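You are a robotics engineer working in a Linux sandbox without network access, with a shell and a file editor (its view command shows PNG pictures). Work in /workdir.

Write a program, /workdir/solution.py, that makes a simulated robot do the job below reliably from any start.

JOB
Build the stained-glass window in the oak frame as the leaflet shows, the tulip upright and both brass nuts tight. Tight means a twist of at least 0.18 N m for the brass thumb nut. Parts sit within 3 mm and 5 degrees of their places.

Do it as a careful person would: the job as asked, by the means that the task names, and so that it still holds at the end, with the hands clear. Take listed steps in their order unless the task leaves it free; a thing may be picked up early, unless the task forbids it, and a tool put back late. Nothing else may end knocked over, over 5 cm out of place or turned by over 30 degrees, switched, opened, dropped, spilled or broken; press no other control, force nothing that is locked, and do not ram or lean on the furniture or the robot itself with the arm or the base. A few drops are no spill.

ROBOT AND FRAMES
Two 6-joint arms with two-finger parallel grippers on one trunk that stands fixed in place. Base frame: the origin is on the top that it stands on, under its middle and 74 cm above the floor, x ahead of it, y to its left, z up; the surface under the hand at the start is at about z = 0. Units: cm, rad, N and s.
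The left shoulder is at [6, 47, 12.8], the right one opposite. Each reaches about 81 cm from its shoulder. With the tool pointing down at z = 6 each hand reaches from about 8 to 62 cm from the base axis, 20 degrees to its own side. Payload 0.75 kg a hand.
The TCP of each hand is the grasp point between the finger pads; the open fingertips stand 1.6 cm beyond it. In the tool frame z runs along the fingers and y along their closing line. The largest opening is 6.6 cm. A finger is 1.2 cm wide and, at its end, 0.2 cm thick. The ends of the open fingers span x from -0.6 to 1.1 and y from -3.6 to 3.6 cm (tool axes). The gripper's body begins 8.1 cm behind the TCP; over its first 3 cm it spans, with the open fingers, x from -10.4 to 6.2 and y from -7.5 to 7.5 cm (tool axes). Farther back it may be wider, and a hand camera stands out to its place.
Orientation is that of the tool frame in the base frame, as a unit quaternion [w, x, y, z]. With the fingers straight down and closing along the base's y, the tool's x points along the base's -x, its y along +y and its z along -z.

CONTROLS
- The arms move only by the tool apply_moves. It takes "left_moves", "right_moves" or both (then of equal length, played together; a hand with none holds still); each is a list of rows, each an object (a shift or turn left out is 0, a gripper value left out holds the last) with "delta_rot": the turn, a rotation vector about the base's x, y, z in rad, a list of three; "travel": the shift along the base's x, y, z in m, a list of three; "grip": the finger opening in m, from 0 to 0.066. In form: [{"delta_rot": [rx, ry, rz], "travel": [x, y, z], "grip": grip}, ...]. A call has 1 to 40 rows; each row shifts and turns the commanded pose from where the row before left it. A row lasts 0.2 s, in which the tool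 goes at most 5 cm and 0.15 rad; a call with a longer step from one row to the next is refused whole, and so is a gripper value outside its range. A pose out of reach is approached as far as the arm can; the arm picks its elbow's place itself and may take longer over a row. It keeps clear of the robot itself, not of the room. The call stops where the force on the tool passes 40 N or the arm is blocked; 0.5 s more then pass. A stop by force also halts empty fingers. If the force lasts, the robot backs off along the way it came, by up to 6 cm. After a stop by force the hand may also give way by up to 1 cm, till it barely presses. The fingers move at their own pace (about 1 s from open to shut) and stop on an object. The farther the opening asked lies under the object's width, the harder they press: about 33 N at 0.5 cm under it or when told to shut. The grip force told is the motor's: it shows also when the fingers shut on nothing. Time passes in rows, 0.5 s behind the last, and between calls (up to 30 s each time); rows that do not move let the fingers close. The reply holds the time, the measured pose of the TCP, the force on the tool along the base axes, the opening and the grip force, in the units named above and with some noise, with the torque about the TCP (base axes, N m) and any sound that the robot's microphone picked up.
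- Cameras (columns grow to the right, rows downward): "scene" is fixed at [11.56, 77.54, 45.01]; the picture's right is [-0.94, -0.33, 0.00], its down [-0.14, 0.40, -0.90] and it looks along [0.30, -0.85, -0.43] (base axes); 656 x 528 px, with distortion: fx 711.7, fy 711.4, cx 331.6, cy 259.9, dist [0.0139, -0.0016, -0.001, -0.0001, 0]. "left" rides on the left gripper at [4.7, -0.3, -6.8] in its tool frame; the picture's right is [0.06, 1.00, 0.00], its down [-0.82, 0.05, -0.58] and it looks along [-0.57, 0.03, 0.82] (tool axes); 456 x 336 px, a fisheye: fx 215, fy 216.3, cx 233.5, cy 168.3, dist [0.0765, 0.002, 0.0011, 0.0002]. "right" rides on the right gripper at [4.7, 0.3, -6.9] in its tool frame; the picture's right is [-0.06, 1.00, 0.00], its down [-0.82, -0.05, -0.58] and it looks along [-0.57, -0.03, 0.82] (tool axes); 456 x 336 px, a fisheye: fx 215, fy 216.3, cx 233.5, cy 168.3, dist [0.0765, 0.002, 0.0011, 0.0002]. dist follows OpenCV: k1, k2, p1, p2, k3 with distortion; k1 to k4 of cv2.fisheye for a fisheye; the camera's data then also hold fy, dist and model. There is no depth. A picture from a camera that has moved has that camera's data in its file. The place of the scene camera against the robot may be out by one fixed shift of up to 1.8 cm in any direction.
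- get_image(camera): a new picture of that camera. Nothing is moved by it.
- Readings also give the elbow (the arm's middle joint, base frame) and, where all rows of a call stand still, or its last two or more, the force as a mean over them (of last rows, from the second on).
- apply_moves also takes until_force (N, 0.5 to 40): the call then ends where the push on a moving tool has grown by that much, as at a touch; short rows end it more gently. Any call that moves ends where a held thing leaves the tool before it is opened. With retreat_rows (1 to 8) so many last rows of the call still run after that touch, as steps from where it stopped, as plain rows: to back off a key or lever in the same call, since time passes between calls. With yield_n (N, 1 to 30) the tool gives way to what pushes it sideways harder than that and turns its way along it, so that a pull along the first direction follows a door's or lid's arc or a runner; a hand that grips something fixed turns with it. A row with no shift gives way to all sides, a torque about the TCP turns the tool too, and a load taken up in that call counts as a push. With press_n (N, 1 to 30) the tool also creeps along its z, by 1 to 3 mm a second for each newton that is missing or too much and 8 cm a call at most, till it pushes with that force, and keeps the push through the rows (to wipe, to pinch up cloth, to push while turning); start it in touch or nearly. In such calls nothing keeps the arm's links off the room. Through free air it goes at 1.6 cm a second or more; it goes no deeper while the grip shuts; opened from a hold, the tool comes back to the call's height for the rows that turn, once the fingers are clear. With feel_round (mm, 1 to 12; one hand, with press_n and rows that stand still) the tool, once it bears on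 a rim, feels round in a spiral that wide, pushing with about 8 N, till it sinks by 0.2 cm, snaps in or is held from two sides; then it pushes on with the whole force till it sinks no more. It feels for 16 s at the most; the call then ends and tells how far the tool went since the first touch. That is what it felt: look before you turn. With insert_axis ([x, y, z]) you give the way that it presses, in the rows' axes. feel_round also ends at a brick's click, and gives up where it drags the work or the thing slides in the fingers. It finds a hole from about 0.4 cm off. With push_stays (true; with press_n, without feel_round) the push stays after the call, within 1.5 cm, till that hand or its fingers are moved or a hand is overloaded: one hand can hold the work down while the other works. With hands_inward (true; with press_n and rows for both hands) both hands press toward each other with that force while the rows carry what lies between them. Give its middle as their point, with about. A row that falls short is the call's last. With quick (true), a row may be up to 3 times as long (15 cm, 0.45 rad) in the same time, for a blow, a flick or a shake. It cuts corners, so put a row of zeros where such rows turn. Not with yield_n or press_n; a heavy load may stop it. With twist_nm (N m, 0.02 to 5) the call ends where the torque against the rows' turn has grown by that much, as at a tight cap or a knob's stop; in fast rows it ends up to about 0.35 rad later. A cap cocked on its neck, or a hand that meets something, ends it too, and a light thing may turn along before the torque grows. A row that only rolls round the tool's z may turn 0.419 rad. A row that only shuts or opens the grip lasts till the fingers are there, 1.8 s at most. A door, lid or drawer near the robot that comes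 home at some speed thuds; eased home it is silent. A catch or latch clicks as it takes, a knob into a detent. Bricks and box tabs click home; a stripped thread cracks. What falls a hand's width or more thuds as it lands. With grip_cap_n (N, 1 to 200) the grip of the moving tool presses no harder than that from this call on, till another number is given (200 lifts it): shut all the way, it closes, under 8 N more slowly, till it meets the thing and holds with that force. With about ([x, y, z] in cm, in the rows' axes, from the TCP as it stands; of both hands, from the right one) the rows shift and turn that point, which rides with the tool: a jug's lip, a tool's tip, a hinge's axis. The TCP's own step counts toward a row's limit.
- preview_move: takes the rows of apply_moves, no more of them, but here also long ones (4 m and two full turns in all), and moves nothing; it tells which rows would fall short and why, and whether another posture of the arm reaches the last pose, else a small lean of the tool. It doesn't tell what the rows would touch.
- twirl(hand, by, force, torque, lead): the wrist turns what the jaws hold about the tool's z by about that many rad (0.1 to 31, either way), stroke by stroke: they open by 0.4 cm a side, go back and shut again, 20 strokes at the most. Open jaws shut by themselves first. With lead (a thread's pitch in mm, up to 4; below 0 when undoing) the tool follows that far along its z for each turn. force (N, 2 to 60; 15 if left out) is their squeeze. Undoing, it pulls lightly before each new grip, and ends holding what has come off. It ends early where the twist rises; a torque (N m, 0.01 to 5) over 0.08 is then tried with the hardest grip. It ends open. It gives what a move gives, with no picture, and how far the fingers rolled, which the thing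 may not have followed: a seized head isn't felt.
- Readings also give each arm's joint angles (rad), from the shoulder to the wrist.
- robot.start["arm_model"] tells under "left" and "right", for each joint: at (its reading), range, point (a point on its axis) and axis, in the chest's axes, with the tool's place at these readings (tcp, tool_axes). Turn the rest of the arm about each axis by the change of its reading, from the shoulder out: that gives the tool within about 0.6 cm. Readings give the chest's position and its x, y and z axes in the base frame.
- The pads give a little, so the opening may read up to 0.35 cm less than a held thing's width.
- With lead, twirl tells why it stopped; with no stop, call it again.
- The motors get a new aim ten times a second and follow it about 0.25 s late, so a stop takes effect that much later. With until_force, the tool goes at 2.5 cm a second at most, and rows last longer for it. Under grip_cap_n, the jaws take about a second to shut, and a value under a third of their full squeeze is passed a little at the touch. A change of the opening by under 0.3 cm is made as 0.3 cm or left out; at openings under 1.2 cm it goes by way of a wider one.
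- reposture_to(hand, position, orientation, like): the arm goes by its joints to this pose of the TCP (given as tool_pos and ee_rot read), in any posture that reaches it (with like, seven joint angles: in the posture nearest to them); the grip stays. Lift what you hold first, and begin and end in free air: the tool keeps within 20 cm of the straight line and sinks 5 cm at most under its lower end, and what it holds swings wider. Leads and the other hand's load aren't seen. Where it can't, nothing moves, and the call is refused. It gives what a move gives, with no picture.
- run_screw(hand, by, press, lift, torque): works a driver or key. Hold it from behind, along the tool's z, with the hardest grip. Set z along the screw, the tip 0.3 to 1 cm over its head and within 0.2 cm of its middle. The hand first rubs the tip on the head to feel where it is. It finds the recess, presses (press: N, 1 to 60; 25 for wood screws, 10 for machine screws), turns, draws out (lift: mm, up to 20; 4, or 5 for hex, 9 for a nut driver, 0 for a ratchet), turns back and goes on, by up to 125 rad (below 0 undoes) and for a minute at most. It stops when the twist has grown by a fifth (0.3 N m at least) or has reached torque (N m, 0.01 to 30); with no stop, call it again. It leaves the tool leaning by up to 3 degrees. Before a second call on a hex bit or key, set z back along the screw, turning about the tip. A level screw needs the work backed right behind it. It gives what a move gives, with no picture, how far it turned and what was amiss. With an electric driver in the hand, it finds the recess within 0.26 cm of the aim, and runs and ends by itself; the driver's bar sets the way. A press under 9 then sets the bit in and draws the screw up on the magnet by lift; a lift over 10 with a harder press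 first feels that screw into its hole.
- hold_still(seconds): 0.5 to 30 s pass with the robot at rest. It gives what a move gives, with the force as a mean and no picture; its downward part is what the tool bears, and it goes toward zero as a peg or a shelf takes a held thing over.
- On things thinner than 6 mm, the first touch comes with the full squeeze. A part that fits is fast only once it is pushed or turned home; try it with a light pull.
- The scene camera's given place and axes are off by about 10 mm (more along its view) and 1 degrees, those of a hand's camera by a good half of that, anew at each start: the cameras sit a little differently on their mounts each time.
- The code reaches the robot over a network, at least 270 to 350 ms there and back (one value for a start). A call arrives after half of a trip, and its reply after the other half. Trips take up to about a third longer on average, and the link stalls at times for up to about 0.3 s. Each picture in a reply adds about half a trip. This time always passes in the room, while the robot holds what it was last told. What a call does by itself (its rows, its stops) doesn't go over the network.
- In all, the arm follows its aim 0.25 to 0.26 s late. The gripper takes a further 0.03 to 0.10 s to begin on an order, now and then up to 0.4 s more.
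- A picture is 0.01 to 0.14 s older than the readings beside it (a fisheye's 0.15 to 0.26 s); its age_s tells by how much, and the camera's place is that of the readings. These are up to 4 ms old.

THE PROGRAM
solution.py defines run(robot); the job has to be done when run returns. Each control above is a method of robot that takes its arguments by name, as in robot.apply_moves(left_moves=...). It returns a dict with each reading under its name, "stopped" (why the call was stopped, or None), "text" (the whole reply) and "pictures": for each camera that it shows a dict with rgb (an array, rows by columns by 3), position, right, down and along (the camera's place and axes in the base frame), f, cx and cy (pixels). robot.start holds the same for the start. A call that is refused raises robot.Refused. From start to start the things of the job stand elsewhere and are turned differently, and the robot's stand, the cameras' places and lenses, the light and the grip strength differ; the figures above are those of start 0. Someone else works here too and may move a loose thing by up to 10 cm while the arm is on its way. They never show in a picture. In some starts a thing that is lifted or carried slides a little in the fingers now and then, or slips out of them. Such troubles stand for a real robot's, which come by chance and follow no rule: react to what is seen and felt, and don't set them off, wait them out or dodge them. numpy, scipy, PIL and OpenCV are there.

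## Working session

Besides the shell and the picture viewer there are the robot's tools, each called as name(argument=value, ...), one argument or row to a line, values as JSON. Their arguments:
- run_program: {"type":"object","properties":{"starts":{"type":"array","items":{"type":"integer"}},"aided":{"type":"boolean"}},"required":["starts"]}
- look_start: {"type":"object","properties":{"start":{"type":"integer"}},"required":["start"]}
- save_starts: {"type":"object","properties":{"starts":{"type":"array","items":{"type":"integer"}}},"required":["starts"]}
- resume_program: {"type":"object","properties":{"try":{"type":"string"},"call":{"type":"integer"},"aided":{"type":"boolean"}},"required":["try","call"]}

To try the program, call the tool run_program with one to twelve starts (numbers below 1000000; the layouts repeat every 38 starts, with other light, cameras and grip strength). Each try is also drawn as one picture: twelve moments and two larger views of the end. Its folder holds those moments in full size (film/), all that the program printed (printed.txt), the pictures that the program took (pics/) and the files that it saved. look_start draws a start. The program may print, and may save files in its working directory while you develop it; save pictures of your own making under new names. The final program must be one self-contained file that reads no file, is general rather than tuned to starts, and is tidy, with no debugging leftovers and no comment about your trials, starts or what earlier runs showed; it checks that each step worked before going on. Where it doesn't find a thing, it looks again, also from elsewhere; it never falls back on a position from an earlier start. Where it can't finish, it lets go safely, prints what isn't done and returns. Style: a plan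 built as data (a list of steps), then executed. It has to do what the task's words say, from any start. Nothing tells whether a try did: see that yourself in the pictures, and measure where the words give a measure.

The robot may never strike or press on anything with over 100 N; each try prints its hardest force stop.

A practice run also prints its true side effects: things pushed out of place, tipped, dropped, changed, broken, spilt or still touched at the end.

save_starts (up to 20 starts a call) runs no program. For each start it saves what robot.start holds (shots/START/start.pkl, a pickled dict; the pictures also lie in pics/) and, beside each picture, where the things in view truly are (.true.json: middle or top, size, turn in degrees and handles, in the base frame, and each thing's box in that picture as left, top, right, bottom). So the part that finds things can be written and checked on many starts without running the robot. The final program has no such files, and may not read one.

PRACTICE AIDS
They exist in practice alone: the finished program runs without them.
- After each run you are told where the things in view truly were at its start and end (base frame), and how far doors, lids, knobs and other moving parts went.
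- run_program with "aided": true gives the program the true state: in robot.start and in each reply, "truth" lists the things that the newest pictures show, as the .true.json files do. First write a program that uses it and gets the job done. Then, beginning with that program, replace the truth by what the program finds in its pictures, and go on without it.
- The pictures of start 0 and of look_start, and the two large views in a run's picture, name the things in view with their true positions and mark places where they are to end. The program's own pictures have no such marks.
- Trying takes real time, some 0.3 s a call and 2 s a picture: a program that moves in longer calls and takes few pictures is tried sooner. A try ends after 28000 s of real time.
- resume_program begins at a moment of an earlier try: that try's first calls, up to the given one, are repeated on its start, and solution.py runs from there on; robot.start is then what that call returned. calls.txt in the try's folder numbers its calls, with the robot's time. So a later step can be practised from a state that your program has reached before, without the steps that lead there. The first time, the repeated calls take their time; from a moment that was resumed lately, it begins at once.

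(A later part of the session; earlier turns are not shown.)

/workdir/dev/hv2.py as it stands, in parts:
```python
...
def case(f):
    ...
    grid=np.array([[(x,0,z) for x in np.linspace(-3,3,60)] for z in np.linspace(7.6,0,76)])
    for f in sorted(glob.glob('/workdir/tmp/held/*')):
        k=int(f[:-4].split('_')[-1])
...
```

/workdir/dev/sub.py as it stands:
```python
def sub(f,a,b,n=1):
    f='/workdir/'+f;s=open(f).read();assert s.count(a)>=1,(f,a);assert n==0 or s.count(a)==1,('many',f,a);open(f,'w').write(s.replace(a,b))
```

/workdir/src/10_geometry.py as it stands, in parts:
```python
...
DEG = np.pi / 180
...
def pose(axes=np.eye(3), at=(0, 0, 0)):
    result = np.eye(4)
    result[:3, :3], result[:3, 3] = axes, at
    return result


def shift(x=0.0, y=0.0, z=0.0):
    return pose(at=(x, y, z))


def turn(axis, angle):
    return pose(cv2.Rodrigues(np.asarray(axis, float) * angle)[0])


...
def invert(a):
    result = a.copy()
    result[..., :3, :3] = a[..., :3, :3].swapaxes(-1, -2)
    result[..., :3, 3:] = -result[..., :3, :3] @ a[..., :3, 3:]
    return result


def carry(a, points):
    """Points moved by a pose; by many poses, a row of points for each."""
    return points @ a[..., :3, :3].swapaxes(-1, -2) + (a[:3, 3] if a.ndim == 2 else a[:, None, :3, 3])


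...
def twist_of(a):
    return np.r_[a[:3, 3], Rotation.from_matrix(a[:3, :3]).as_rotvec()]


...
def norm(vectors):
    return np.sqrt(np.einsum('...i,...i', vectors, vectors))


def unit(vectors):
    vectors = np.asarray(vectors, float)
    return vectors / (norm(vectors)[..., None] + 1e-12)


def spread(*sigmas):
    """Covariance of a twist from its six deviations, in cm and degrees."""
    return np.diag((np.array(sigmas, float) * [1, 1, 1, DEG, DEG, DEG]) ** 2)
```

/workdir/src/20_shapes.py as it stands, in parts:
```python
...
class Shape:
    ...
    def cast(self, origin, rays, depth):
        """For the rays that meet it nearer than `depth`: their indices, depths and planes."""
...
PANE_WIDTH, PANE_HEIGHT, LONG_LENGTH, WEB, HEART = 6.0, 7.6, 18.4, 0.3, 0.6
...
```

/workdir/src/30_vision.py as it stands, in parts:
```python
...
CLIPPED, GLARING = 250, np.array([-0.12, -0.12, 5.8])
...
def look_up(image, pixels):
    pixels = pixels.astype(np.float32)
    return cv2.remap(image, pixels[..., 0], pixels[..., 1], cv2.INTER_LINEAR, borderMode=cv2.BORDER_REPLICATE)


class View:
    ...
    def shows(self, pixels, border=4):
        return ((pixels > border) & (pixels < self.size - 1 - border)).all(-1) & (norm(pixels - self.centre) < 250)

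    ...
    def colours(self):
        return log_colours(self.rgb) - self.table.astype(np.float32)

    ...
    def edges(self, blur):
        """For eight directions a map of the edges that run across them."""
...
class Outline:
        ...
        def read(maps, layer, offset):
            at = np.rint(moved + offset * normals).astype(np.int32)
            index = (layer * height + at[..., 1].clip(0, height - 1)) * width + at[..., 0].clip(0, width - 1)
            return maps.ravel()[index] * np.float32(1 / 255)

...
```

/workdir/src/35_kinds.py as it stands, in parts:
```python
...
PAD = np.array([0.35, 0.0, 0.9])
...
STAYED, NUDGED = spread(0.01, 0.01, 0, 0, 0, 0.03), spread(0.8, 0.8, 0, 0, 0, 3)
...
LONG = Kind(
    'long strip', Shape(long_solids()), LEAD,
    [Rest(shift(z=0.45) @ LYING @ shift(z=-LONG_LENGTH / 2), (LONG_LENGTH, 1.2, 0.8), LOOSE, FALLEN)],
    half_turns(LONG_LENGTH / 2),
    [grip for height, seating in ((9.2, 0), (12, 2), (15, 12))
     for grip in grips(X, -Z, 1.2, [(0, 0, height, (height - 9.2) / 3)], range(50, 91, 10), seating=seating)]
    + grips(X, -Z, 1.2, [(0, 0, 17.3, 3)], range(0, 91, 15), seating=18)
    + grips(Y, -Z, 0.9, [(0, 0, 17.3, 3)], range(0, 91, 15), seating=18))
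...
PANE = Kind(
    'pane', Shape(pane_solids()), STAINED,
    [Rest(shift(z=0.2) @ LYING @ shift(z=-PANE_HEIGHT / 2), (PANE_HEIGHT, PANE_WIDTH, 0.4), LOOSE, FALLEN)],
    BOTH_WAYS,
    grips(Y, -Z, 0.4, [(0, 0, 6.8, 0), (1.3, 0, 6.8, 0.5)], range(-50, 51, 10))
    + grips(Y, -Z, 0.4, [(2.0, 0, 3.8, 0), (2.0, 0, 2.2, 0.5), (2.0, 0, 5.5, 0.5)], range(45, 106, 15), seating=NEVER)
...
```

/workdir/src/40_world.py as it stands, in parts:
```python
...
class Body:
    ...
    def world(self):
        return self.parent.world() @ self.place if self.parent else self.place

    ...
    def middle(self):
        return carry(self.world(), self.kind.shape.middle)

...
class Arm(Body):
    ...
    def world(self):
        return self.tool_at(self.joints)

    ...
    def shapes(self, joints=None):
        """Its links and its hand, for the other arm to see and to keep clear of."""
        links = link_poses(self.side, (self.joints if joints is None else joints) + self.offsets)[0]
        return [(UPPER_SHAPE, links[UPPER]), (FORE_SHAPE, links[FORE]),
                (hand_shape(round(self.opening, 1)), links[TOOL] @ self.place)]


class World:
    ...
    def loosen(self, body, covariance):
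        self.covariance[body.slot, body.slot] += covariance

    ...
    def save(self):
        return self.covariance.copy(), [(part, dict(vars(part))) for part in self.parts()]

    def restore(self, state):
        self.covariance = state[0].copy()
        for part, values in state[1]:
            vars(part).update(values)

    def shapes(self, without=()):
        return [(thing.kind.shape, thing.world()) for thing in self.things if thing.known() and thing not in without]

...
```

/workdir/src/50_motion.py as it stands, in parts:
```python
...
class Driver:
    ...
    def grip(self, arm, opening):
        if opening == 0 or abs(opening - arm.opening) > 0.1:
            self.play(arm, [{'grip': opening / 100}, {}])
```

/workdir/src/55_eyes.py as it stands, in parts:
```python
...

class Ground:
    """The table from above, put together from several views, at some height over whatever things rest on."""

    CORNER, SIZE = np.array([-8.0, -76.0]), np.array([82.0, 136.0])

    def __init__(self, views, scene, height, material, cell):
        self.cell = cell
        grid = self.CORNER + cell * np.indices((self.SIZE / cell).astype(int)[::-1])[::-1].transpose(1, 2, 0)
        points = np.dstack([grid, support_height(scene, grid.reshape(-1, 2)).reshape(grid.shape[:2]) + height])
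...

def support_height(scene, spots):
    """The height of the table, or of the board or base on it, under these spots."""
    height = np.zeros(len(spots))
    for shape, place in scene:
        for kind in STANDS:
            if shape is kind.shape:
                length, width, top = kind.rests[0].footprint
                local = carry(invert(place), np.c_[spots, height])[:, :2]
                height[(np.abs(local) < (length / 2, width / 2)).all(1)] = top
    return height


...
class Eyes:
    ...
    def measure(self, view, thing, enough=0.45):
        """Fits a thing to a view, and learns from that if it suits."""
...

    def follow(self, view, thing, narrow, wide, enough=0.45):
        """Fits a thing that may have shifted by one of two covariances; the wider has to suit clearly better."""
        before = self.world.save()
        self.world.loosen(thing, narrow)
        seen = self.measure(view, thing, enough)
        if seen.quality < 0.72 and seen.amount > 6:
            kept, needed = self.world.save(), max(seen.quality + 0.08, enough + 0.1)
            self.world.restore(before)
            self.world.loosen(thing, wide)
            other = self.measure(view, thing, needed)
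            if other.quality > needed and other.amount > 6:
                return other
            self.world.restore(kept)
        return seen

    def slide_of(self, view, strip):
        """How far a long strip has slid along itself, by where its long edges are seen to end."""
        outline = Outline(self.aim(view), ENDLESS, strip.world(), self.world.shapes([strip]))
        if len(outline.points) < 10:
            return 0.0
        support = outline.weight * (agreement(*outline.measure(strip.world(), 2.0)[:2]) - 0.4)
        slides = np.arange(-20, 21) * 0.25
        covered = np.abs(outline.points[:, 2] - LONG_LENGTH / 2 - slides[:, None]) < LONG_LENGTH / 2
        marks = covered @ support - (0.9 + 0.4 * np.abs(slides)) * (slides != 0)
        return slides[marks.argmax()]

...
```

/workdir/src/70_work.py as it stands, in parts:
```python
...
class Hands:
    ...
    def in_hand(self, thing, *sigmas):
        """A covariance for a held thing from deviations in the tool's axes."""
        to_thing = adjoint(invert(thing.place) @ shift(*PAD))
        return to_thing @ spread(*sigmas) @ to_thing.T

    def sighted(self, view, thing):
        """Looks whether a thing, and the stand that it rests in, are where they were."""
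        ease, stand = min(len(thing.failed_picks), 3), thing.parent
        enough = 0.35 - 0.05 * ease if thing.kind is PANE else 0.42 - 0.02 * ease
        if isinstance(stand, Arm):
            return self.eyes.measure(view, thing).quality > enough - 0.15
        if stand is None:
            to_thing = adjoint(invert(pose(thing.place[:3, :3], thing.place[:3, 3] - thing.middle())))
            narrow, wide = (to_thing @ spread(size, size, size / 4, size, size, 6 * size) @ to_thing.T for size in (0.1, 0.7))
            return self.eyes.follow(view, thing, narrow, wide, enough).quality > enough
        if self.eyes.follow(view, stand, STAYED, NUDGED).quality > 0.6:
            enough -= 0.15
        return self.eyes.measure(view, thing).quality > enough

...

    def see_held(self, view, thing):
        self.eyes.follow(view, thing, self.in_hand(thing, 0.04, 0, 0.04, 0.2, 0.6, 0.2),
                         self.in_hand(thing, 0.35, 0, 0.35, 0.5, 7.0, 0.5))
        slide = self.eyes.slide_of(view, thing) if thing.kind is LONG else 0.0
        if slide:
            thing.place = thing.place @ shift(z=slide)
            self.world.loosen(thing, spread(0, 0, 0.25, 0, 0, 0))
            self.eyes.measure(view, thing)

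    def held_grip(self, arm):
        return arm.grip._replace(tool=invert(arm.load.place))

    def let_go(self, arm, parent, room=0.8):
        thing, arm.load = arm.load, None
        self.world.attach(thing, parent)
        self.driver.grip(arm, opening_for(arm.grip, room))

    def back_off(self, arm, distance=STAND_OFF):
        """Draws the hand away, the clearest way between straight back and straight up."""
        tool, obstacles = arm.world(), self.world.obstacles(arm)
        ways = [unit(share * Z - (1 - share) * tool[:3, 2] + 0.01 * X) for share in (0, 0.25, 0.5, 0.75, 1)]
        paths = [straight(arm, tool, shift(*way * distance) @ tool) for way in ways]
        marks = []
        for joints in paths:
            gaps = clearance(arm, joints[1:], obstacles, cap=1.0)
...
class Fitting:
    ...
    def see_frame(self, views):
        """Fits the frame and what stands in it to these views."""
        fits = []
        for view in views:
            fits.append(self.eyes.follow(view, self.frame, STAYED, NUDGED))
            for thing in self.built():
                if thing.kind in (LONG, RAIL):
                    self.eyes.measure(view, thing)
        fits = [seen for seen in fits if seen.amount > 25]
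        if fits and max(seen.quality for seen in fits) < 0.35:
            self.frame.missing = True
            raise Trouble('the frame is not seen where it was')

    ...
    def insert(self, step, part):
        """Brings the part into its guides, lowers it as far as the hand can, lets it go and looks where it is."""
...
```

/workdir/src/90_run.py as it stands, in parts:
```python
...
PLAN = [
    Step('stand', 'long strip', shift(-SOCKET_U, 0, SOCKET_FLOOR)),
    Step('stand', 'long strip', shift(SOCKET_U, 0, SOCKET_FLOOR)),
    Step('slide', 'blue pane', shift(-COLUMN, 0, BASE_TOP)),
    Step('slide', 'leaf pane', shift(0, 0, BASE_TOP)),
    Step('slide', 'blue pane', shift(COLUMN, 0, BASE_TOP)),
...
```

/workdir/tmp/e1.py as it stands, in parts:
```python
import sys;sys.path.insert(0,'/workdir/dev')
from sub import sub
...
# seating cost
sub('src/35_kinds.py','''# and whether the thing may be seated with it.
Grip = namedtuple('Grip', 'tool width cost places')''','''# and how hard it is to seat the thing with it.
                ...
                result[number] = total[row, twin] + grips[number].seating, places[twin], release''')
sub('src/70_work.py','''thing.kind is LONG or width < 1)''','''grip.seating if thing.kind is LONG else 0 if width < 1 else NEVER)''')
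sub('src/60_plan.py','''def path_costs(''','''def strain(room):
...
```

View /workdir/tmp/s.png

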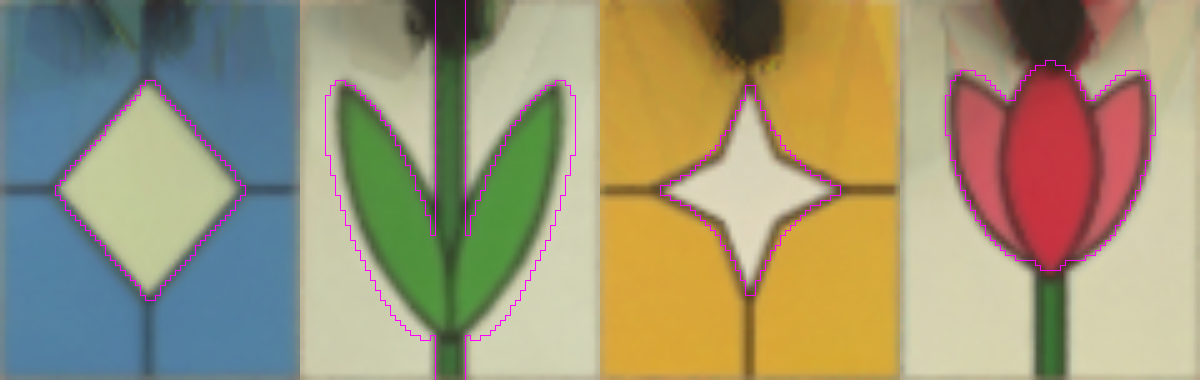

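```bash
cd /workdir; cat > tmp/e2.py <<'E'
import sys;sys.path.insert(0,'/workdir/dev')
from sub import sub
s=open('src/35_kinds.py').read().replace('seating=18','seating=26').replace('(15, 12))','(15, 16))')
s+='''# For each pane: the colours of its ground and of its motif, and the motif's right half as sheared
# blobs of (x, z, half width, half height, bluntness, shear).
MOTIFS = {
    'blue pane': ((-0.23, 0.35), (0.11, -0.11), [(0, 3.8, 1.95, 2.2, 1, 0)]),
    'amber pane': ((0.39, -0.73), (0.19, 0.04), [(0, 3.8, 2.1, 2.5, 0.65, 0)]),
    'leaf pane': ((0.13, -0.01), (-0.27, -0.44), [(1.12, 3.4, 0.75, 2.6, 2, 0.36), (0, 3.8, 0.3, 9, 2, 0)]),
    'tulip pane': ((0.14, -0.01), (0.89, 0.22), [(0, 4.3, 1.0, 2.1, 2, 0), (1.1, 4.3, 0.85, 1.9, 2, 0.3)])}
'''
open('src/35_kinds.py','w').write(s)
sub('src/55_eyes.py','''def support_height(''','''class Face:
    """A pane's plane, put together from several views, in which its motif is looked for up to `reach` away."""

    CELL = 0.2

    def __init__(self, views, scene, place, reach):
        self.middle, self.reach = place @ shift(z=PANE_HEIGHT / 2), reach
        self.x, self.z = self.square(reach + 5)
        total, weight = np.zeros((*self.x.shape, 2), np.float32), np.full(self.x.shape, 1e-12, np.float32)
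        for view in views:
            off_face = carry(invert(self.middle), view.pose[:3, 3])[1]
            points = carry(self.middle, np.dstack([self.x, np.full(self.x.shape, 0.2 * np.sign(off_face)), self.z]))
            pixels, sight = view.pixels(points), norm(points - view.pose[:3, 3])
            free = view.shows(pixels) & (abs(off_face) > 0.15 * sight)
            free[free] = view.cast(unit(points[free] - view.pose[:3, 3]), scene + view.robot_parts)[0] > sight[free] - 0.3
            share = free * (20 * abs(off_face) / sight ** 2) ** 3
            total += share[..., None] * look_up(view.colours(), pixels)[..., :2]
            weight += share
        self.colours, self.seen = total / weight[..., None], np.float32(weight > 1e-9)

    def square(self, half):
        steps = self.CELL * np.arange(-round(half / self.CELL), round(half / self.CELL) + 1)
        return np.meshgrid(steps, steps)

    def find(self, name, angles=(0.0,)):
        """How well the pane's motif suits the best of the poses in the plane, up to 1, and that pose."""
        ground, motif, blobs = MOTIFS[name]
        step = np.subtract(motif, ground)
        share = (self.colours - ground) @ step / (step @ step)
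        foreign = norm(self.colours - ground - share.clip(-0.3, 1.3)[..., None] * step) / norm(step)
        side = np.float32(np.clip(3 * share - 1.5, -1, 1) * np.exp(-(foreign / 0.35) ** 2)) * self.seen
        (across, up), best = self.square(5), (-1.0, None)
        for angle in angles:
            x, z = np.abs(np.cos(angle) * across - np.sin(angle) * up), np.sin(angle) * across + np.cos(angle) * up
            inside, z = (x < PANE_WIDTH / 2) & (np.abs(z) < PANE_HEIGHT / 2), z + PANE_HEIGHT / 2
            drawn = np.any([np.abs((x - cx - shear * (z - cz)) / wide) ** power + np.abs((z - cz) / high) ** power < 1
                            for cx, cz, wide, high, power, shear in blobs], 0)
            marks = 0
            for sign, zone in ((0.5, inside & drawn), (-0.5, inside & ~drawn)):
                total, seen = (cv2.filter2D(layer, -1, np.float32(zone / zone.sum())) for layer in (side, self.seen))
                marks = marks + sign * total / (0.8 * np.maximum(seen, 0.4) + 0.2)
            marks[np.hypot(self.x, self.z) > self.reach + 0.01] = -1
            at = np.unravel_index(marks.argmax(), marks.shape)
            place = self.middle @ shift(self.x[at], 0, self.z[at]) @ turn(Y, angle) @ shift(z=-PANE_HEIGHT / 2)
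            best = max(best, (marks[at], place), key=lambda entry: entry[0])
        return best


def support_height(''')
s=open('src/55_eyes.py').read();a=s.index('    def follow(');b=s.index('    def slide_of')
s=s[:a]+'''    def follow(self, view, thing, doubts, enough=0.45):
        """Fits a thing that may have shifted by one of these covariances; a wider one has to suit clearly better."""
        before, best, after = self.world.save(), None, None
        for doubt in doubts:
            needed = max(best.quality + 0.08, enough + 0.1) if best else enough
            self.world.restore(before)
            self.world.loosen(thing, doubt)
            seen = self.measure(view, thing, needed)
            if best is None or seen.quality > needed and seen.amount > 6:
                best, after = seen, self.world.save()
            if best.quality > 0.72 or best.amount <= 6:
                break
        self.world.restore(after)
        return best

    def face(self, views, pane, place, reach):
        return Face(list(map(self.aim, views)), self.world.shapes([pane]), place, reach)

'''+s[b:]
open('src/55_eyes.py','w').write(s)
sub('src/70_work.py','''            narrow, wide = (to_thing @ spread(size, size, size / 4, size, size, 6 * size) @ to_thing.T for size in (0.1, 0.7))
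            return self.eyes.follow(view, thing, narrow, wide, enough).quality > enough
        if self.eyes.follow(view, stand, STAYED, NUDGED)''','''            doubts = [to_thing @ spread(size, size, size / 4, size, size, 6 * size) @ to_thing.T for size in (0.1, 0.7)]
            return self.eyes.follow(view, thing, doubts, enough).quality > enough
        if self.eyes.follow(view, stand, (STAYED, NUDGED))''')
sub('src/70_work.py','self.frame, STAYED, NUDGED)','self.frame, (STAYED, NUDGED))')
s=open('src/70_work.py').read();a=s.index('    def see_held(');b=s.index('    def held_grip')
s=s[:a]+'''    def see_held(self, view, thing):
        """Follows a held thing that may have slid in the fingers, and tells whether the view shows it well."""
        doubts = [self.in_hand(thing, move, 0, move, tilt, swing, tilt)
                  for move, tilt, swing in ((0.04, 0.2, 0.6), (0.35, 0.5, 7.0), (0.9, 0.5, 15.0))]
        if thing.kind is PANE and thing.parent.grip.width < 1:
            return view.arm is not thing.parent and self.see_motif(view, thing, doubts)
        seen = self.eyes.follow(view, thing, doubts)
        slide = self.eyes.slide_of(view, thing) if thing.kind is LONG else 0.0
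        if slide:
            thing.place = thing.place @ shift(z=slide)
            self.world.loosen(thing, spread(0, 0, 0.25, 0, 0, 0))
            seen = self.eyes.measure(view, thing)
        return seen.quality > 0.45 and seen.amount > 6

    def see_motif(self, view, pane, doubts):
        """Finds a held pane by its motif, and then fits its edges."""
        stayed, _ = self.eyes.face([view], pane, pane.world(), 0.4).find(pane.name, np.array([-4, 0, 4]) * DEG)
        likeness, place = self.eyes.face([view], pane, pane.world(), 4.0).find(pane.name, np.arange(-60, 61, 5) * DEG)
        if likeness > max(stayed + 0.07, LIKE):
            pane.place, doubts = invert(pane.parent.world()) @ place, doubts[1:]
        self.eyes.follow(view, pane, doubts[:2])
        return self.eyes.face([view], pane, pane.world(), 0.4).find(pane.name)[0] > max(likeness - 0.1, LIKE)

'''+s[b:]
open('src/70_work.py','w').write(s)
sub('src/55_eyes.py','''class Ground:''','''LIKE = 0.5


class Ground:''')
E
python3 tmp/e2.py; cd dev; cat > hv3.py <<'E'
"""held part: likeness/quality as is, and recovery from made-up slides"""
from hv2 import *
rows=[];rng=np.random.default_rng(0)
for f in sorted(glob.glob('/workdir/tmp/held/'+sys.argv[1]+'*')):
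    k=int(f[:-4].split('_')[-1])
    if PLAN[k].part.split()[1][0] not in sys.argv[2] and PLAN[k].part[0] not in sys.argv[2]: continue
    c=case(f)
    if not c: continue
    B,step,part,own,other,T=c;W,E,H=B.world,B.eyes,B.hands
    try: B.fitting.see_frame([own,other])
    except Trouble: continue
    S=W.save();p0=part.place.copy();t0=time.process_time()
    def see():
        H.see_held(own,part);return H.see_held(other,part)
    ok=see();p1=part.place.copy();dt=time.process_time()-t0
    ch=lambda a,b:(norm(carry(a,part.kind.shape.middle)-carry(b,part.kind.shape.middle)),norm(twist_of(invert(a)@b)[3:])/DEG)
    q=E.measure(other,part,9);like=E.face([other],part,part.world(),.4).find(part.name)[0] if part.kind is PANE else 0
    err=norm(part.middle()-T['centre']) if T else -1;tl=abs(min(T['tilt'],180-T['tilt'])-np.arccos(min(1,abs(part.world()[2,2])))/DEG) if T else -1
    out=[]
    for n in range(2):
        W.restore(S);big=part.kind in (PANE,LONG);a=rng.uniform(0,6.3);d=(1.4 if big else .5)*np.array([np.cos(a),0,np.sin(a)]);th=rng.choice([-1,1])*(12,22)[n]*DEG
        part.place=shift(*PAD+d)@turn(Y,th)@shift(*-PAD)@p1;o=see();e=ch(part.place,p1);out.append('%d %.2f %4.1f'%(o,*e)+('!' if e[0]>.25 or e[1]>3 else ' '))
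    print(os.path.basename(f)[:-4].ljust(22),part.name[:6],'G' if other.table is GLARING else ' ',int(ok),'q%.2f a%3d l%.2f'%(q.quality,q.amount,like),'chg %.2f %4.1f'%ch(p0,p1),'err %.1f %2.0f'%(err,tl),'t%.1f'%dt,'|',' | '.join(out),flush=True)
E
python3 hv3.py 021 p > ../tmp/hv_p.txt; cat ../tmp/hv_p.txt;  cat ../tmp/lay_new.txt | tail -n +24
```

```text
021_start420_0116_2    blue p   1 q0.65 a 80 l0.85 chg 0.12  0.7 err 0.1  0 t0.3 | 1 0.03  0.4  | 1 0.05  0.3 
021_start420_0170_3    leaf p   1 q0.59 a 59 l0.64 chg 0.06  0.5 err 0.1  0 t0.3 | 1 0.02  0.3  | 1 0.02  0.4 
021_start420_0210_4    blue p   1 q0.78 a 65 l0.85 chg 0.03  0.2 err 0.2  0 t0.2 | 1 0.03  0.4  | 1 0.03  0.4 
021_start420_0458_8    amber    1 q0.66 a 81 l0.77 chg 0.03  1.3 err 0.2  0 t0.3 | 1 0.02  0.3  | 1 0.02  0.5 
021_start420_0488_9    tulip    1 q0.76 a 51 l0.74 chg 0.01  0.3 err 0.2  0 t0.2 | 1 0.07  0.5  | 1 0.03  0.4 
021_start420_0517_10   amber    1 q0.59 a 75 l0.81 chg 0.02  0.2 err 0.2  1 t0.3 | 1 0.03  0.4  | 1 0.04  0.3 
021_start422_0133_2    blue p   1 q0.88 a 75 l0.92 chg 0.16  2.9 err 0.5  1 t0.3 | 1 0.15  1.7  | 1 0.17  1.7 
021_start422_0210_3    leaf p   1 q0.43 a 70 l0.70 chg 0.00  0.0 err 0.6  1 t0.3 | 1 0.07  3.0! | 1 0.24  2.0 
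021_start423_0300_2    blue p   1 q0.61 a 72 l0.93 chg 0.22  0.7 err 0.6  1 t0.4 | 1 0.07  0.4  | 1 0.07  0.4 
021_start423_0334_3    leaf p   1 q0.35 a 77 l0.66 chg 0.00  0.0 err 0.6  1 t0.4 | 1 0.30  3.0! | 1 0.27  2.0!
021_start423_0367_4    blue p   1 q0.79 a 53 l0.85 chg 0.04  0.4 err 0.5  0 t0.2 | 1 0.05  1.0  | 1 0.05  1.0 
021_start423_0548_8    amber    1 q0.43 a 77 l0.83 chg 0.00  0.0 err 0.6  0 t0.4 | 1 0.23  2.0  | 1 0.13  2.0 
021_start423_0593_9    tulip    1 q0.55 a 84 l0.77 chg 0.09  0.7 err 0.5  0 t0.3 | 1 0.13  0.3  | 1 0.14  0.3 
021_start423_0627_10   amber    1 q0.31 a 85 l0.84 chg 0.00  0.0 err 0.6  1 t0.3 | 1 0.16  2.0  | 1 0.20  3.0!
021_start425_0142_2    blue p   1 q0.69 a 46 l0.61 chg 1.66 13.6 err 0.7  0 t0.4 | 1 0.05  0.4  | 1 0.05  0.5 
021_start425_0232_3    leaf p   1 q0.62 a 49 l0.77 chg 0.02  0.4 err 0.4  0 t0.3 | 1 0.09  0.5  | 1 0.07  0.4 
021_start425_0287_4    blue p   1 q0.68 a 78 l0.90 chg 0.13  0.6 err 0.4  1 t0.4 | 1 0.22  0.1  | 1 0.21  0.2 
021_start425_0613_8    amber    1 q0.98 a 15 l0.67 chg 0.02  0.2 err 0.5  0 t0.3 | 1 0.02  0.1  | 1 0.02  0.1 
021_start425_0651_9    tulip    1 q0.92 a 25 l0.54 chg 0.03  0.3 err 0.5  1 t0.2 | 1 0.03  0.7  | 1 0.05  0.5 
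021_start425_0696_10   amber    1 q0.68 a 28 l0.69 chg 0.04  0.1 err 0.4  0 t0.3 | 1 0.15  0.5  | 1 0.13  0.5 
021_start429_0145_2    blue p   1 q0.78 a 26 l0.54 chg 0.02  0.2 err 0.4  0 t0.2 | 1 0.12  0.5  | 0 1.79 22.0!
021_start429_0176_3    leaf p   0 q0.86 a 23 l0.46 chg 0.12  1.3 err 0.4  1 t0.3 | 0 1.35  1.3! | 0 1.59 22.0!
021_start429_0214_4    blue p   1 q0.85 a 33 l0.73 chg 0.03  0.4 err 0.2  0 t0.3 | 1 0.13  0.5  | 1 0.12  0.5 
021_start429_0419_8    amber    1 q0.97 a 32 l0.76 chg 0.01  0.7 err 0.5  0 t0.3 | 1 0.04  0.1  | 1 0.04  0.1 
021_start429_0451_9    tulip    0 q0.97 a 18 l0.38 chg 0.08  0.6 err 0.3  0 t0.2 | 0 2.03 12.0! | 0 0.90 22.0!
021_start429_0485_10   amber    1 q0.93 a 24 l0.71 chg 0.09  0.8 err 0.2  0 t0.2 | 1 0.15  0.5  | 1 0.14  0.5 
021_start440_0211_2    blue p   1 q0.83 a 47 l0.94 chg 0.05  0.5 err 0.4  0 t0.3 | 1 0.05  0.2  | 1 0.04  0.3 
021_start440_0258_3    leaf p   1 q0.89 a 37 l0.78 chg 0.02  0.5 err 0.4  0 t0.3 | 1 0.04  0.5  | 1 0.04  0.4 
021_start440_0312_4    blue p   1 q0.89 a 34 l0.93 chg 0.05  0.4 err 0.5  1 t0.3 | 1 0.18  1.0  | 1 0.18  1.0 
021_start440_0626_8    amber    1 q0.87 a 52 l0.83 chg 0.01  0.2 err 0.4  0 t0.2 | 1 0.02  0.2  | 1 0.01  0.1 
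021_start440_0660_9    tulip    1 q0.94 a 30 l0.78 chg 0.13  0.2 err 0.5  1 t0.2 | 1 0.05  0.4  | 1 0.05  0.5 
021_start443_0166_2    blue p   1 q0.97 a 18 l0.61 chg 0.03  0.3 err 0.2  0 t0.2 | 1 0.03  0.2  | 1 0.03  0.2 
021_start443_0214_3    leaf p   1 q0.91 a 24 l0.74 chg 0.01  0.3 err 0.3  1 t0.2 | 1 0.02  0.4  | 1 0.02  0.4 
021_start443_0340_4    blue p   1 q0.98 a 16 l0.93 chg 0.10  1.6 err 0.2  0 t0.3 | 1 0.05  0.4  | 1 0.05  0.4 
021_start443_0531_8    amber    1 q0.85 a 26 l0.83 chg 2.29 43.5 err 0.1  0 t0.3 | 1 0.02  0.2  | 1 0.01  0.2 
021_start443_0545_8    amber    1 q0.87 a 29 l0.81 chg 2.23 43.7 err 0.1  0 t0.3 | 1 0.02  0.2  | 1 0.01  0.1 
021_start443_0560_8    amber    1 q0.84 a 41 l0.85 chg 2.36 43.6 err 0.0  1 t0.3 | 1 0.03  0.4  | 1 0.03  0.3 
021_start443_0573_8    amber    1 q0.84 a 40 l0.86 chg 2.35 43.7 err 0.1  1 t0.4 | 1 0.04  0.5  | 1 0.03  0.4 
021_start443_0587_8    amber    1 q0.92 a 20 l0.72 chg 2.34 43.4 err 0.1  0 t0.3 | 1 0.03  0.3  | 1 0.03  0.4 
021_start443_0602_8    amber    1 q0.83 a 32 l0.86 chg 2.38 44.0 err 0.1  0 t0.4 | 1 0.01  0.1  | 1 0.01  0.2 
021_start443_0616_8    amber    0 q0.11 a 29 l-0.07 chg 0.00  0.0 err 2.4 44 t0.4 | 0 1.97 12.0! | 0 0.26 22.0!
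021_start443_0630_8    amber    0 q0.07 a 30 l-0.25 chg 0.00  0.0 err 2.4 45 t0.4 | 0 1.18 12.0! | 0 2.04 22.0!
021_start443_0646_8    amber    1 q0.86 a 39 l0.84 chg 2.45 45.4 err 0.1  0 t0.4 | 1 0.05  0.5  | 1 0.04  0.5 
021_start443_0663_8    amber    1 q0.88 a 16 l0.74 chg 2.49 45.7 err 0.1  0 t0.4 | 1 0.02  0.4  | 1 0.03  0.4 
021_start445_0119_2    blue p   1 q0.71 a 46 l0.58 chg 0.09  0.6 err 0.3  0 t0.4 | 1 0.08  0.2  | 1 0.06  0.3 
021_start445_0166_3    leaf p   1 q0.87 a 37 l0.77 chg 0.00  0.3 err 0.3  0 t0.3 | 1 0.03  0.4  | 1 0.02  0.3 
021_start445_0215_4    blue p   1 q0.96 a 29 l0.93 chg 0.06  0.1 err 0.3  0 t0.2 | 1 0.11  0.1  | 1 0.13  0.2 
021_start445_0485_8    amber    1 q0.63 a 64 l0.89 chg 0.07  0.6 err 0.3  0 t0.4 | 1 0.02  0.3  | 1 0.02  0.4 
021_start445_0533_9    tulip    1 q0.88 a 28 l0.75 chg 0.07  0.9 err 0.3  1 t0.3 | 1 0.05  0.2  | 1 0.03  0.7 
021_start445_0583_10   amber    1 q0.90 a 27 l0.73 chg 0.00  0.0 err 0.3  1 t0.3 | 1 0.01  0.1  | 1 0.01  0.2 
021_start446_0213_2    blue p   1 q0.64 a 62 l0.86 chg 0.02  0.2 err 0.1  0 t0.4 | 1 0.03  0.2  | 1 0.03  0.3 
021_start446_0247_3    leaf p   1 q0.63 a 50 l0.70 chg 0.04  0.1 err 0.2  0 t0.3 | 1 0.10  0.2  | 1 0.10  0.1 
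021_start446_0278_4    blue p   1 q0.87 a 65 l0.91 chg 0.02  0.4 err 0.2  1 t0.2 | 1 0.02  0.2  | 1 0.03  0.3 
021_start446_0458_8    amber    1 q0.52 a 82 l0.84 chg 0.05  0.3 err 0.1  0 t0.4 | 1 0.13  0.5  | 1 0.16  0.7 
021_start446_0487_9    tulip    1 q0.65 a 56 l0.78 chg 0.04  0.2 err 0.1  0 t0.4 | 1 0.13  0.1  | 1 0.13  0.2 
021_start446_0521_10   amber    1 q0.60 a 71 l0.84 chg 0.03  0.1 err 0.1  1 t0.4 | 1 0.06  0.2  | 1 0.06  0.1 
021_start447_0100_2    blue p   1 q0.50 a 74 l0.83 chg 0.05  0.3 err 0.3  1 t0.5 | 1 0.11  0.3  | 1 0.13  0.3 
021_start447_0142_3    leaf p   1 q0.51 a 43 l0.64 chg 0.04  0.2 err 0.4  0 t0.3 | 1 0.07  0.1  | 1 0.07  0.2 
021_start447_0188_4    blue p   1 q0.88 a 20 l0.81 chg 0.08  0.7 err 0.4  0 t0.2 | 1 0.04  0.1  | 1 0.04  0.1 
021_start447_0206_4    blue p   1 q0.60 a 40 l0.79 chg 0.01  0.2 err 0.4  0 t0.4 | 1 0.04  0.2  | 1 0.04  0.2 
021_start447_0360_8    amber    1 q0.63 a 33 l0.73 chg 0.06  0.5 err 0.3  0 t0.3 | 1 0.03  0.2  | 1 0.02  0.2 
021_start447_0396_9    tulip    1 q0.52 a 69 l0.75 chg 0.11  0.7 err 0.4  0 t0.4 | 1 0.05  0.1  | 1 0.22  7.0!
021_start447_0425_10   amber    1 q0.78 a 30 l0.78 chg 0.04  0.4 err 0.4  0 t0.2 | 1 0.04  0.5  | 1 0.04  0.6 
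021_start455_0506_2    blue p   1 q0.90 a 48 l0.93 chg 0.03  0.0 err 0.4  0 t0.3 | 1 0.07  0.2  | 1 0.06  0.3 
021_start455_0593_3    leaf p   1 q0.84 a 48 l0.71 chg 0.08  0.2 err 0.4  1 t0.3 | 1 0.02  0.1  | 1 0.02  0.2 
021_start455_0623_4    blue p   1 q0.72 a 92 l0.91 chg 0.05  0.4 err 0.5  1 t0.3 | 1 0.22  0.2  | 1 0.22  0.3 
23 F(36,-1;91) 4B:d10.0 7S:a 9s
24 F(34,1;143) 5S:h 6S:h 7S:h 11T:h 12B:s150/50 18s
25 F(51,-4;6) 2B:NOSEAT 3L:hd10.5 4B:hd8.5 5S:NOSEAT 8A:NOSEAT 10A:h 12B:STUCKs40/59$15 13B:s140/29 13s
26 F(37,0;98) 4B:d8.5 7S:eh 6s
27 F(34,0;14) 2B:hd8.5 3L:h 4B:h 7S:h 9T:h 10A:hhh$21 12B:s130/50 9s
28 F(26,-4;97) 0L:$21 1L:$21 4B:d8.5 6S:a 7S:eh$22 22s
29 F(20,-4;62) 4B:hh$17 13B:s119/19 6s
30 F(33,1;82) 0L:$21 1L:h$15 7S:a 12s
31 F(24,-6;177) 2B:hh$19 3L:hhh$20 4B:ehhh$25 7S:h 9T:ehhh$22 10A:h 13B:s80/29 12s
32 F(41,-12;1) 3L:h 4B:hd9.5 7S:a 9T:h 10A:h 12B:s130/50 7s
33 F(29,-4;23) 2B:hd10.0 3L:h 4B:ehhh$23 7S:a 8A:h 9T:ehhh$22 10A:h 12B:s119/40 13s
34 F(35,-2;88) 0L:h 4B:h 11s
35 F(31,-2;3) 2B:hhh$21 3L:h 4B:hd10.5 8A:h 13B:s119/40 6s
36 F(24,-4;163) 0L:h 2B:h 3L:h 4B:h$18 9T:h 10A:h 12B:s70/29 7s
37 F(13,0;100) 0L:h 1L:h 2B:NOSEAT 3L:hd10.5 4B:d9.0 5S:NOSEAT 8A:NOSEAT 9T:h 11T:a 12B:s90/40 13B:s110/19 9s
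```

```bash
cd /workdir/dev; python3 hv3.py 021 lrn > ../tmp/hv_o.txt; grep -v "leaf" ../tmp/hv_o.txt; python3 hv3.py 021 s | grep short > ../tmp/hv_s.txt; cat ../tmp/hv_s.txt
```

```text
021_start420_0035_0    long s   1 q0.58 a 86 l0.00 chg 0.06  0.2 err 0.2  0 t0.4 | 1 0.07  0.7  | 1 5.69  0.7!
021_start420_0085_1    long s   1 q0.53 a157 l0.00 chg 0.08  0.4 err 0.2  1 t0.4 | 1 0.01  0.3  | 0 6.33 22.3!
021_start420_0547_11   top ra   1 q0.65 a105 l0.00 chg 0.11  0.9 err 0.3  0 t0.7 | 1 0.08  0.3  | 1 0.13  0.4 
021_start420_0578_12   brass    1 q0.50 a 38 l0.00 chg 0.05  1.7 err 0.3  1 t0.3 | 1 0.01  0.4  | 1 0.07  3.1!
021_start420_0803_13   brass    1 q0.54 a 31 l0.00 chg 0.16  0.4 err 0.3  1 t0.4 | 0 0.63 12.0! | 0 0.78 22.0!
021_start422_0035_0    long s   1 q0.74 a 56 l0.00 chg 0.13  0.4 err 0.5  1 t0.1 | 1 0.17  0.6  | 1 0.12  0.8 
021_start422_0067_1    long s   1 q0.64 a 51 l0.00 chg 0.08  0.6 err 0.7  1 t0.4 | 1 0.18  0.8  | 1 0.02  0.2 
021_start423_0038_0    long s   1 q0.56 a 64 l0.00 chg 0.08  0.3 err 0.6  0 t0.3 | 1 0.03  0.2  | 0 7.42 21.9!
021_start423_0069_1    long s   1 q0.60 a106 l0.00 chg 0.86  1.4 err 1.0  0 t0.8 | 1 0.15  1.7  | 0 10.28 22.0!
021_start423_0108_1    long s   1 q0.56 a 75 l0.00 chg 1.42  0.8 err 0.5  0 t0.5 | 1 0.18  0.5  | 0 2.24 22.0!
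021_start423_0255_1    long s   1 q0.76 a117 l0.00 chg 0.11  0.5 err 0.3  0 t0.2 | 1 1.15  0.8! | 1 0.26  2.5!
021_start423_0660_11   top ra   1 q0.82 a118 l0.00 chg 0.10  0.4 err 0.6  0 t0.3 | 1 0.08  0.1  | 1 0.20  0.2 
021_start423_0692_12   brass    1 q0.71 a 25 l0.00 chg 0.02  0.5 err 0.7  1 t0.3 | 1 0.05  0.2  | 1 0.04  0.2 
021_start423_0826_13   brass    1 q0.59 a 43 l0.00 chg 0.07  0.8 err 0.5  1 t0.4 | 1 0.00  0.2  | 1 0.44  5.3!
021_start425_0037_0    long s   1 q0.84 a144 l0.00 chg 0.05  0.1 err 0.3  1 t0.1 | 1 0.05  0.4  | 1 0.26  1.7!
021_start425_0085_1    long s   1 q0.71 a125 l0.00 chg 0.05  0.2 err 0.3  0 t0.2 | 1 0.37  0.9! | 1 0.03  0.8 
021_start425_0730_11   top ra   1 q0.79 a 85 l0.00 chg 0.02  0.4 err 0.4  1 t0.1 | 1 0.20  0.4  | 1 0.07  0.3 
021_start425_0762_12   brass    1 q0.95 a 17 l0.00 chg 0.02  0.6 err 0.5  0 t0.2 | 1 0.01  0.2  | 1 0.02  0.3 
021_start425_0975_13   brass    1 q0.82 a 19 l0.00 chg 0.06  0.2 err 0.4  1 t0.2 | 1 0.03  1.3  | 1 0.04  2.1 
021_start429_0037_0    long s   1 q0.70 a249 l0.00 chg 0.01  0.8 err 0.4  0 t0.4 | 1 0.14  1.7  | 1 0.73  1.9!
021_start429_0092_1    long s   1 q0.80 a139 l0.00 chg 0.08  0.3 err 0.2  0 t0.2 | 1 0.06  0.4  | 1 0.25  1.7 
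021_start429_0515_11   top ra   1 q0.81 a152 l0.00 chg 0.05  0.4 err 0.3  0 t0.1 | 1 0.05  0.1  | 1 0.04  0.1 
021_start429_0592_12   brass    1 q0.66 a 25 l0.00 chg 0.03  0.4 err 0.5  1 t0.4 | 1 0.14  1.1  | 1 0.14  3.9!
021_start429_0733_13   brass    1 q0.58 a 21 l0.00 chg 0.07  0.3 err 0.4  0 t0.2 | 1 0.03  0.1  | 1 0.02  0.1 
021_start432_0035_0    long s   1 q0.64 a117 l0.00 chg 0.13  0.3 err 0.2  0 t0.6 | 1 0.09  0.6  | 1 0.08  1.0 
021_start432_0098_0    long s   1 q0.63 a111 l0.00 chg 0.09  0.6 err 0.2  0 t0.4 | 1 0.05  0.1  | 1 0.10  0.3 
021_start440_0113_0    long s   1 q0.90 a 82 l0.00 chg 0.06  0.2 err 0.3  0 t0.1 | 1 0.14  0.9  | 1 1.57  9.3!
021_start440_0145_1    long s   1 q0.77 a 85 l0.00 chg 0.09  0.3 err 0.4  0 t0.1 | 1 0.12  1.0  | 1 0.05  0.8 
021_start443_0075_0    long s   1 q0.77 a 89 l0.00 chg 1.21  0.3 err 0.3  0 t0.3 | 1 0.08  0.9  | 1 0.07  0.7 
021_start443_0117_1    long s   1 q0.74 a210 l0.00 chg 0.68  0.5 err 0.2  0 t0.4 | 1 0.51  4.6! | 1 0.04  0.8 
021_start445_0036_0    long s   1 q0.88 a 98 l0.00 chg 0.08  0.3 err 0.3  0 t0.1 | 1 1.12  4.7! | 1 0.41  2.4!
021_start445_0076_1    long s   1 q0.75 a158 l0.00 chg 1.46  1.8 err 0.3  1 t0.5 | 1 0.37  1.2! | 1 0.51  3.3!
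021_start445_0613_11   top ra   1 q0.87 a146 l0.00 chg 0.03  1.5 err 0.2  0 t0.1 | 1 0.04  0.9  | 1 0.02  0.7 
021_start445_0649_12   brass    1 q0.68 a 19 l0.00 chg 0.73  0.1 err 0.3  0 t0.3 | 1 0.01  0.5  | 1 0.00  0.2 
021_start446_0036_0    long s   1 q0.65 a177 l0.00 chg 0.12  0.7 err 0.2  0 t0.4 | 1 0.06  0.9  | 1 0.01  0.2 
021_start446_0155_0    long s   1 q0.67 a152 l0.00 chg 0.34  2.3 err 0.2  0 t0.4 | 1 0.08  0.5  | 1 0.02  0.6 
021_start446_0182_1    long s   1 q0.66 a150 l0.00 chg 0.32  0.4 err 0.3  1 t0.5 | 1 0.25  0.5! | 1 0.11  0.6 
021_start446_0551_11   top ra   1 q0.84 a159 l0.00 chg 0.12  0.5 err 0.1  0 t0.2 | 1 0.51  0.6! | 1 0.19  0.1 
021_start446_0581_12   brass    1 q0.68 a 22 l0.00 chg 0.06  0.2 err 0.1  0 t0.4 | 1 0.09  3.7! | 1 0.33  0.2!
021_start446_0687_13   brass    1 q0.63 a 20 l0.00 chg 0.22  3.7 err 0.2  1 t0.4 | 1 0.02  0.2  | 1 0.02  3.2!
021_start447_0036_0    long s   1 q0.59 a 71 l0.00 chg 0.05  0.5 err 0.4  0 t0.3 | 1 1.68  0.4! | 1 0.09  0.2 
021_start447_0067_1    long s   1 q0.61 a116 l0.00 chg 0.09  0.6 err 0.4  0 t0.5 | 1 0.07  0.2  | 1 0.94  0.2!
021_start447_0461_11   top ra   1 q0.82 a156 l0.00 chg 0.04  1.1 err 0.4  0 t0.2 | 1 0.04  0.6  | 1 0.03  0.6 
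021_start447_0489_12   brass    1 q0.72 a 13 l0.00 chg 0.01  0.6 err 0.4  1 t0.2 | 1 0.04  0.9  | 1 0.07  7.2!
021_start447_0618_13   brass    1 q0.57 a 44 l0.00 chg 0.07  1.3 err 0.3  1 t0.4 | 1 0.06  0.5  | 1 0.19  4.3!
021_start455_0106_0    long s   1 q0.71 a140 l0.00 chg 0.05  0.5 err 0.4  0 t0.4 | 1 0.10  0.4  | 1 0.10  1.4 
021_start455_0223_1    long s   1 q0.71 a138 l0.00 chg 0.13  1.4 err 0.5  0 t0.4 | 1 0.12  1.2  | 1 0.04  0.2 
021_start455_0337_1    long s   1 q0.65 a141 l0.00 chg 0.94  4.8 err 0.3  1 t0.7 | 1 0.14  1.1  | 1 0.13  1.4 
021_start455_0462_1    long s   1 q0.54 a 73 l0.00 chg 0.14  0.1 err 0.5  0 t0.3 | 1 0.88  0.3! | 0 5.87 37.2!
021_start420_0246_5    short    1 q0.84 a 65 l0.00 chg 0.06  0.5 err 0.2  1 t0.3 | 1 0.03  0.3  | 1 0.03  0.2 
021_start420_0353_6    short    1 q0.74 a 44 l0.00 chg 0.03  0.3 err 0.2  1 t0.3 | 1 0.01  0.3  | 1 0.01  0.4 
021_start420_0412_7    short    1 q0.74 a 34 l0.00 chg 0.39  0.8 err 0.3  1 t0.2 | 1 0.06  0.7  | 1 0.01  0.2 
021_start423_0401_5    short    1 q0.76 a 31 l0.00 chg 0.07  0.8 err 0.6  1 t0.2 | 1 0.07  0.6  | 1 0.03  0.8 
021_start423_0432_6    short    1 q0.89 a 44 l0.00 chg 0.44  4.7 err 0.5  0 t0.2 | 1 0.03  0.5  | 1 0.03  0.5 
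021_start423_0499_7    short    1 q0.80 a 47 l0.00 chg 0.04  0.5 err 0.5  1 t0.3 | 1 0.02  0.3  | 1 0.03  0.3 
021_start425_0354_5    short    1 q0.81 a 43 l0.00 chg 0.08  1.1 err 0.4  1 t0.1 | 1 0.01  0.6  | 1 0.03  0.4 
021_start425_0453_5    short    1 q0.85 a 50 l0.00 chg 0.01  0.6 err 0.4  1 t0.2 | 1 0.00  0.1  | 1 0.02  0.7 
021_start425_0503_6    short    1 q0.93 a 41 l0.00 chg 0.02  0.6 err 0.4  2 t0.2 | 1 0.01  0.4  | 1 0.01  0.4 
021_start425_0536_7    short    1 q0.77 a 36 l0.00 chg 0.11  4.3 err 0.3  1 t0.2 | 1 0.04  0.6  | 1 0.02  0.7 
021_start429_0261_5    short    1 q0.84 a 37 l0.00 chg 0.13  2.4 err 0.4  0 t0.2 | 1 0.03  0.3  | 1 0.04  0.5 
021_start429_0317_6    short    1 q0.81 a 50 l0.00 chg 0.10  3.4 err 0.3  1 t0.2 | 1 0.02  1.3  | 1 0.02  1.1 
021_start429_0391_7    short    1 q0.89 a 43 l0.00 chg 0.03  0.9 err 0.3  0 t0.0 | 1 0.04  0.5  | 1 0.03  0.6 
021_start440_0354_5    short    1 q0.85 a 41 l0.00 chg 0.05  0.5 err 0.3  0 t0.2 | 1 0.01  0.2  | 1 0.01  0.2 
021_start440_0422_6    short    1 q0.83 a 54 l0.00 chg 0.03  2.2 err 0.4  0 t0.2 | 1 0.03  0.2  | 1 0.03  0.2 
021_start440_0445_6    short    1 q0.81 a 73 l0.00 chg 0.02  0.2 err 0.4  0 t0.2 | 1 0.01  0.7  | 1 0.02  0.2 
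021_start440_0526_7    short    1 q0.79 a 45 l0.00 chg 0.10  1.1 err 0.4  0 t0.3 | 1 0.03  0.5  | 1 0.05  0.5 
021_start440_0540_7    short    1 q0.86 a 44 l0.00 chg 0.04  1.0 err 0.4  0 t0.2 | 1 0.01  0.3  | 1 0.01  0.4 
021_start440_0582_7    short    1 q0.75 a 63 l0.00 chg 0.08  1.7 err 0.6  0 t0.2 | 1 0.05  0.7  | 1 0.05  0.6 
021_start443_0398_5    short    1 q0.74 a 71 l0.00 chg 0.12  1.4 err 0.1  0 t0.3 | 1 0.02  0.2  | 1 0.03  0.4 
021_start443_0445_6    short    1 q0.81 a 40 l0.00 chg 0.05  2.7 err 0.1  1 t0.3 | 1 0.05  1.1  | 1 0.05  0.6 
021_start443_0499_7    short    1 q0.78 a 40 l0.00 chg 0.18  1.1 err 0.2  0 t0.2 | 1 0.03  0.6  | 1 0.08  0.5 
021_start445_0264_5    short    1 q0.85 a 38 l0.00 chg 0.07  1.0 err 0.3  0 t0.2 | 1 0.04  0.3  | 1 0.01  0.1 
021_start445_0377_6    short    1 q0.74 a 39 l0.00 chg 0.09  0.8 err 0.2  1 t0.4 | 1 0.00  0.2  | 1 0.00  0.2 
021_start445_0407_7    short    1 q0.65 a 70 l0.00 chg 0.09  1.4 err 0.3  0 t0.2 | 1 0.03  0.7  | 1 0.02  0.4 
021_start446_0314_5    short    1 q0.60 a 38 l0.00 chg 0.10  1.1 err 0.1  0 t0.2 | 1 0.03  0.2  | 0 0.40 22.0!
021_start446_0356_6    short    1 q0.76 a 29 l0.00 chg 0.27 11.0 err 0.2  1 t0.3 | 1 0.01  0.3  | 1 0.01  0.2 
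021_start446_0379_6    short    1 q0.76 a 58 l0.00 chg 0.07  0.4 err 0.1  0 t0.2 | 1 0.04  1.3  | 1 0.03  0.8 
021_start446_0426_7    short    1 q0.58 a 34 l0.00 chg 0.07  0.3 err 0.1  0 t0.4 | 0 0.23 12.0! | 0 1.03 22.0!
021_start447_0239_5    short    1 q0.81 a 29 l0.00 chg 0.02  1.2 err 0.4  0 t0.1 | 1 0.02  0.3  | 1 0.02  0.5 
021_start447_0283_6    short    1 q0.78 a 27 l0.00 chg 0.04  1.1 err 0.4  1 t0.0 | 1 0.04  0.7  | 1 0.04  0.7 
021_start447_0325_7    short    1 q0.73 a 41 l0.00 chg 0.11  0.7 err 0.4  0 t0.3 | 1 0.01  0.8  | 1 0.05  0.6 
021_start455_0665_5    short    1 q0.76 a 55 l0.00 chg 0.22  1.1 err 0.5  1 t0.1 | 1 0.03  0.1  | 1 0.04  0.5 
021_start455_0703_6    short    1 q0.67 a 39 l0.00 chg 0.02  2.6 err 0.4  0 t0.4 | 1 0.55  1.0! | 1 0.57  0.9!
```

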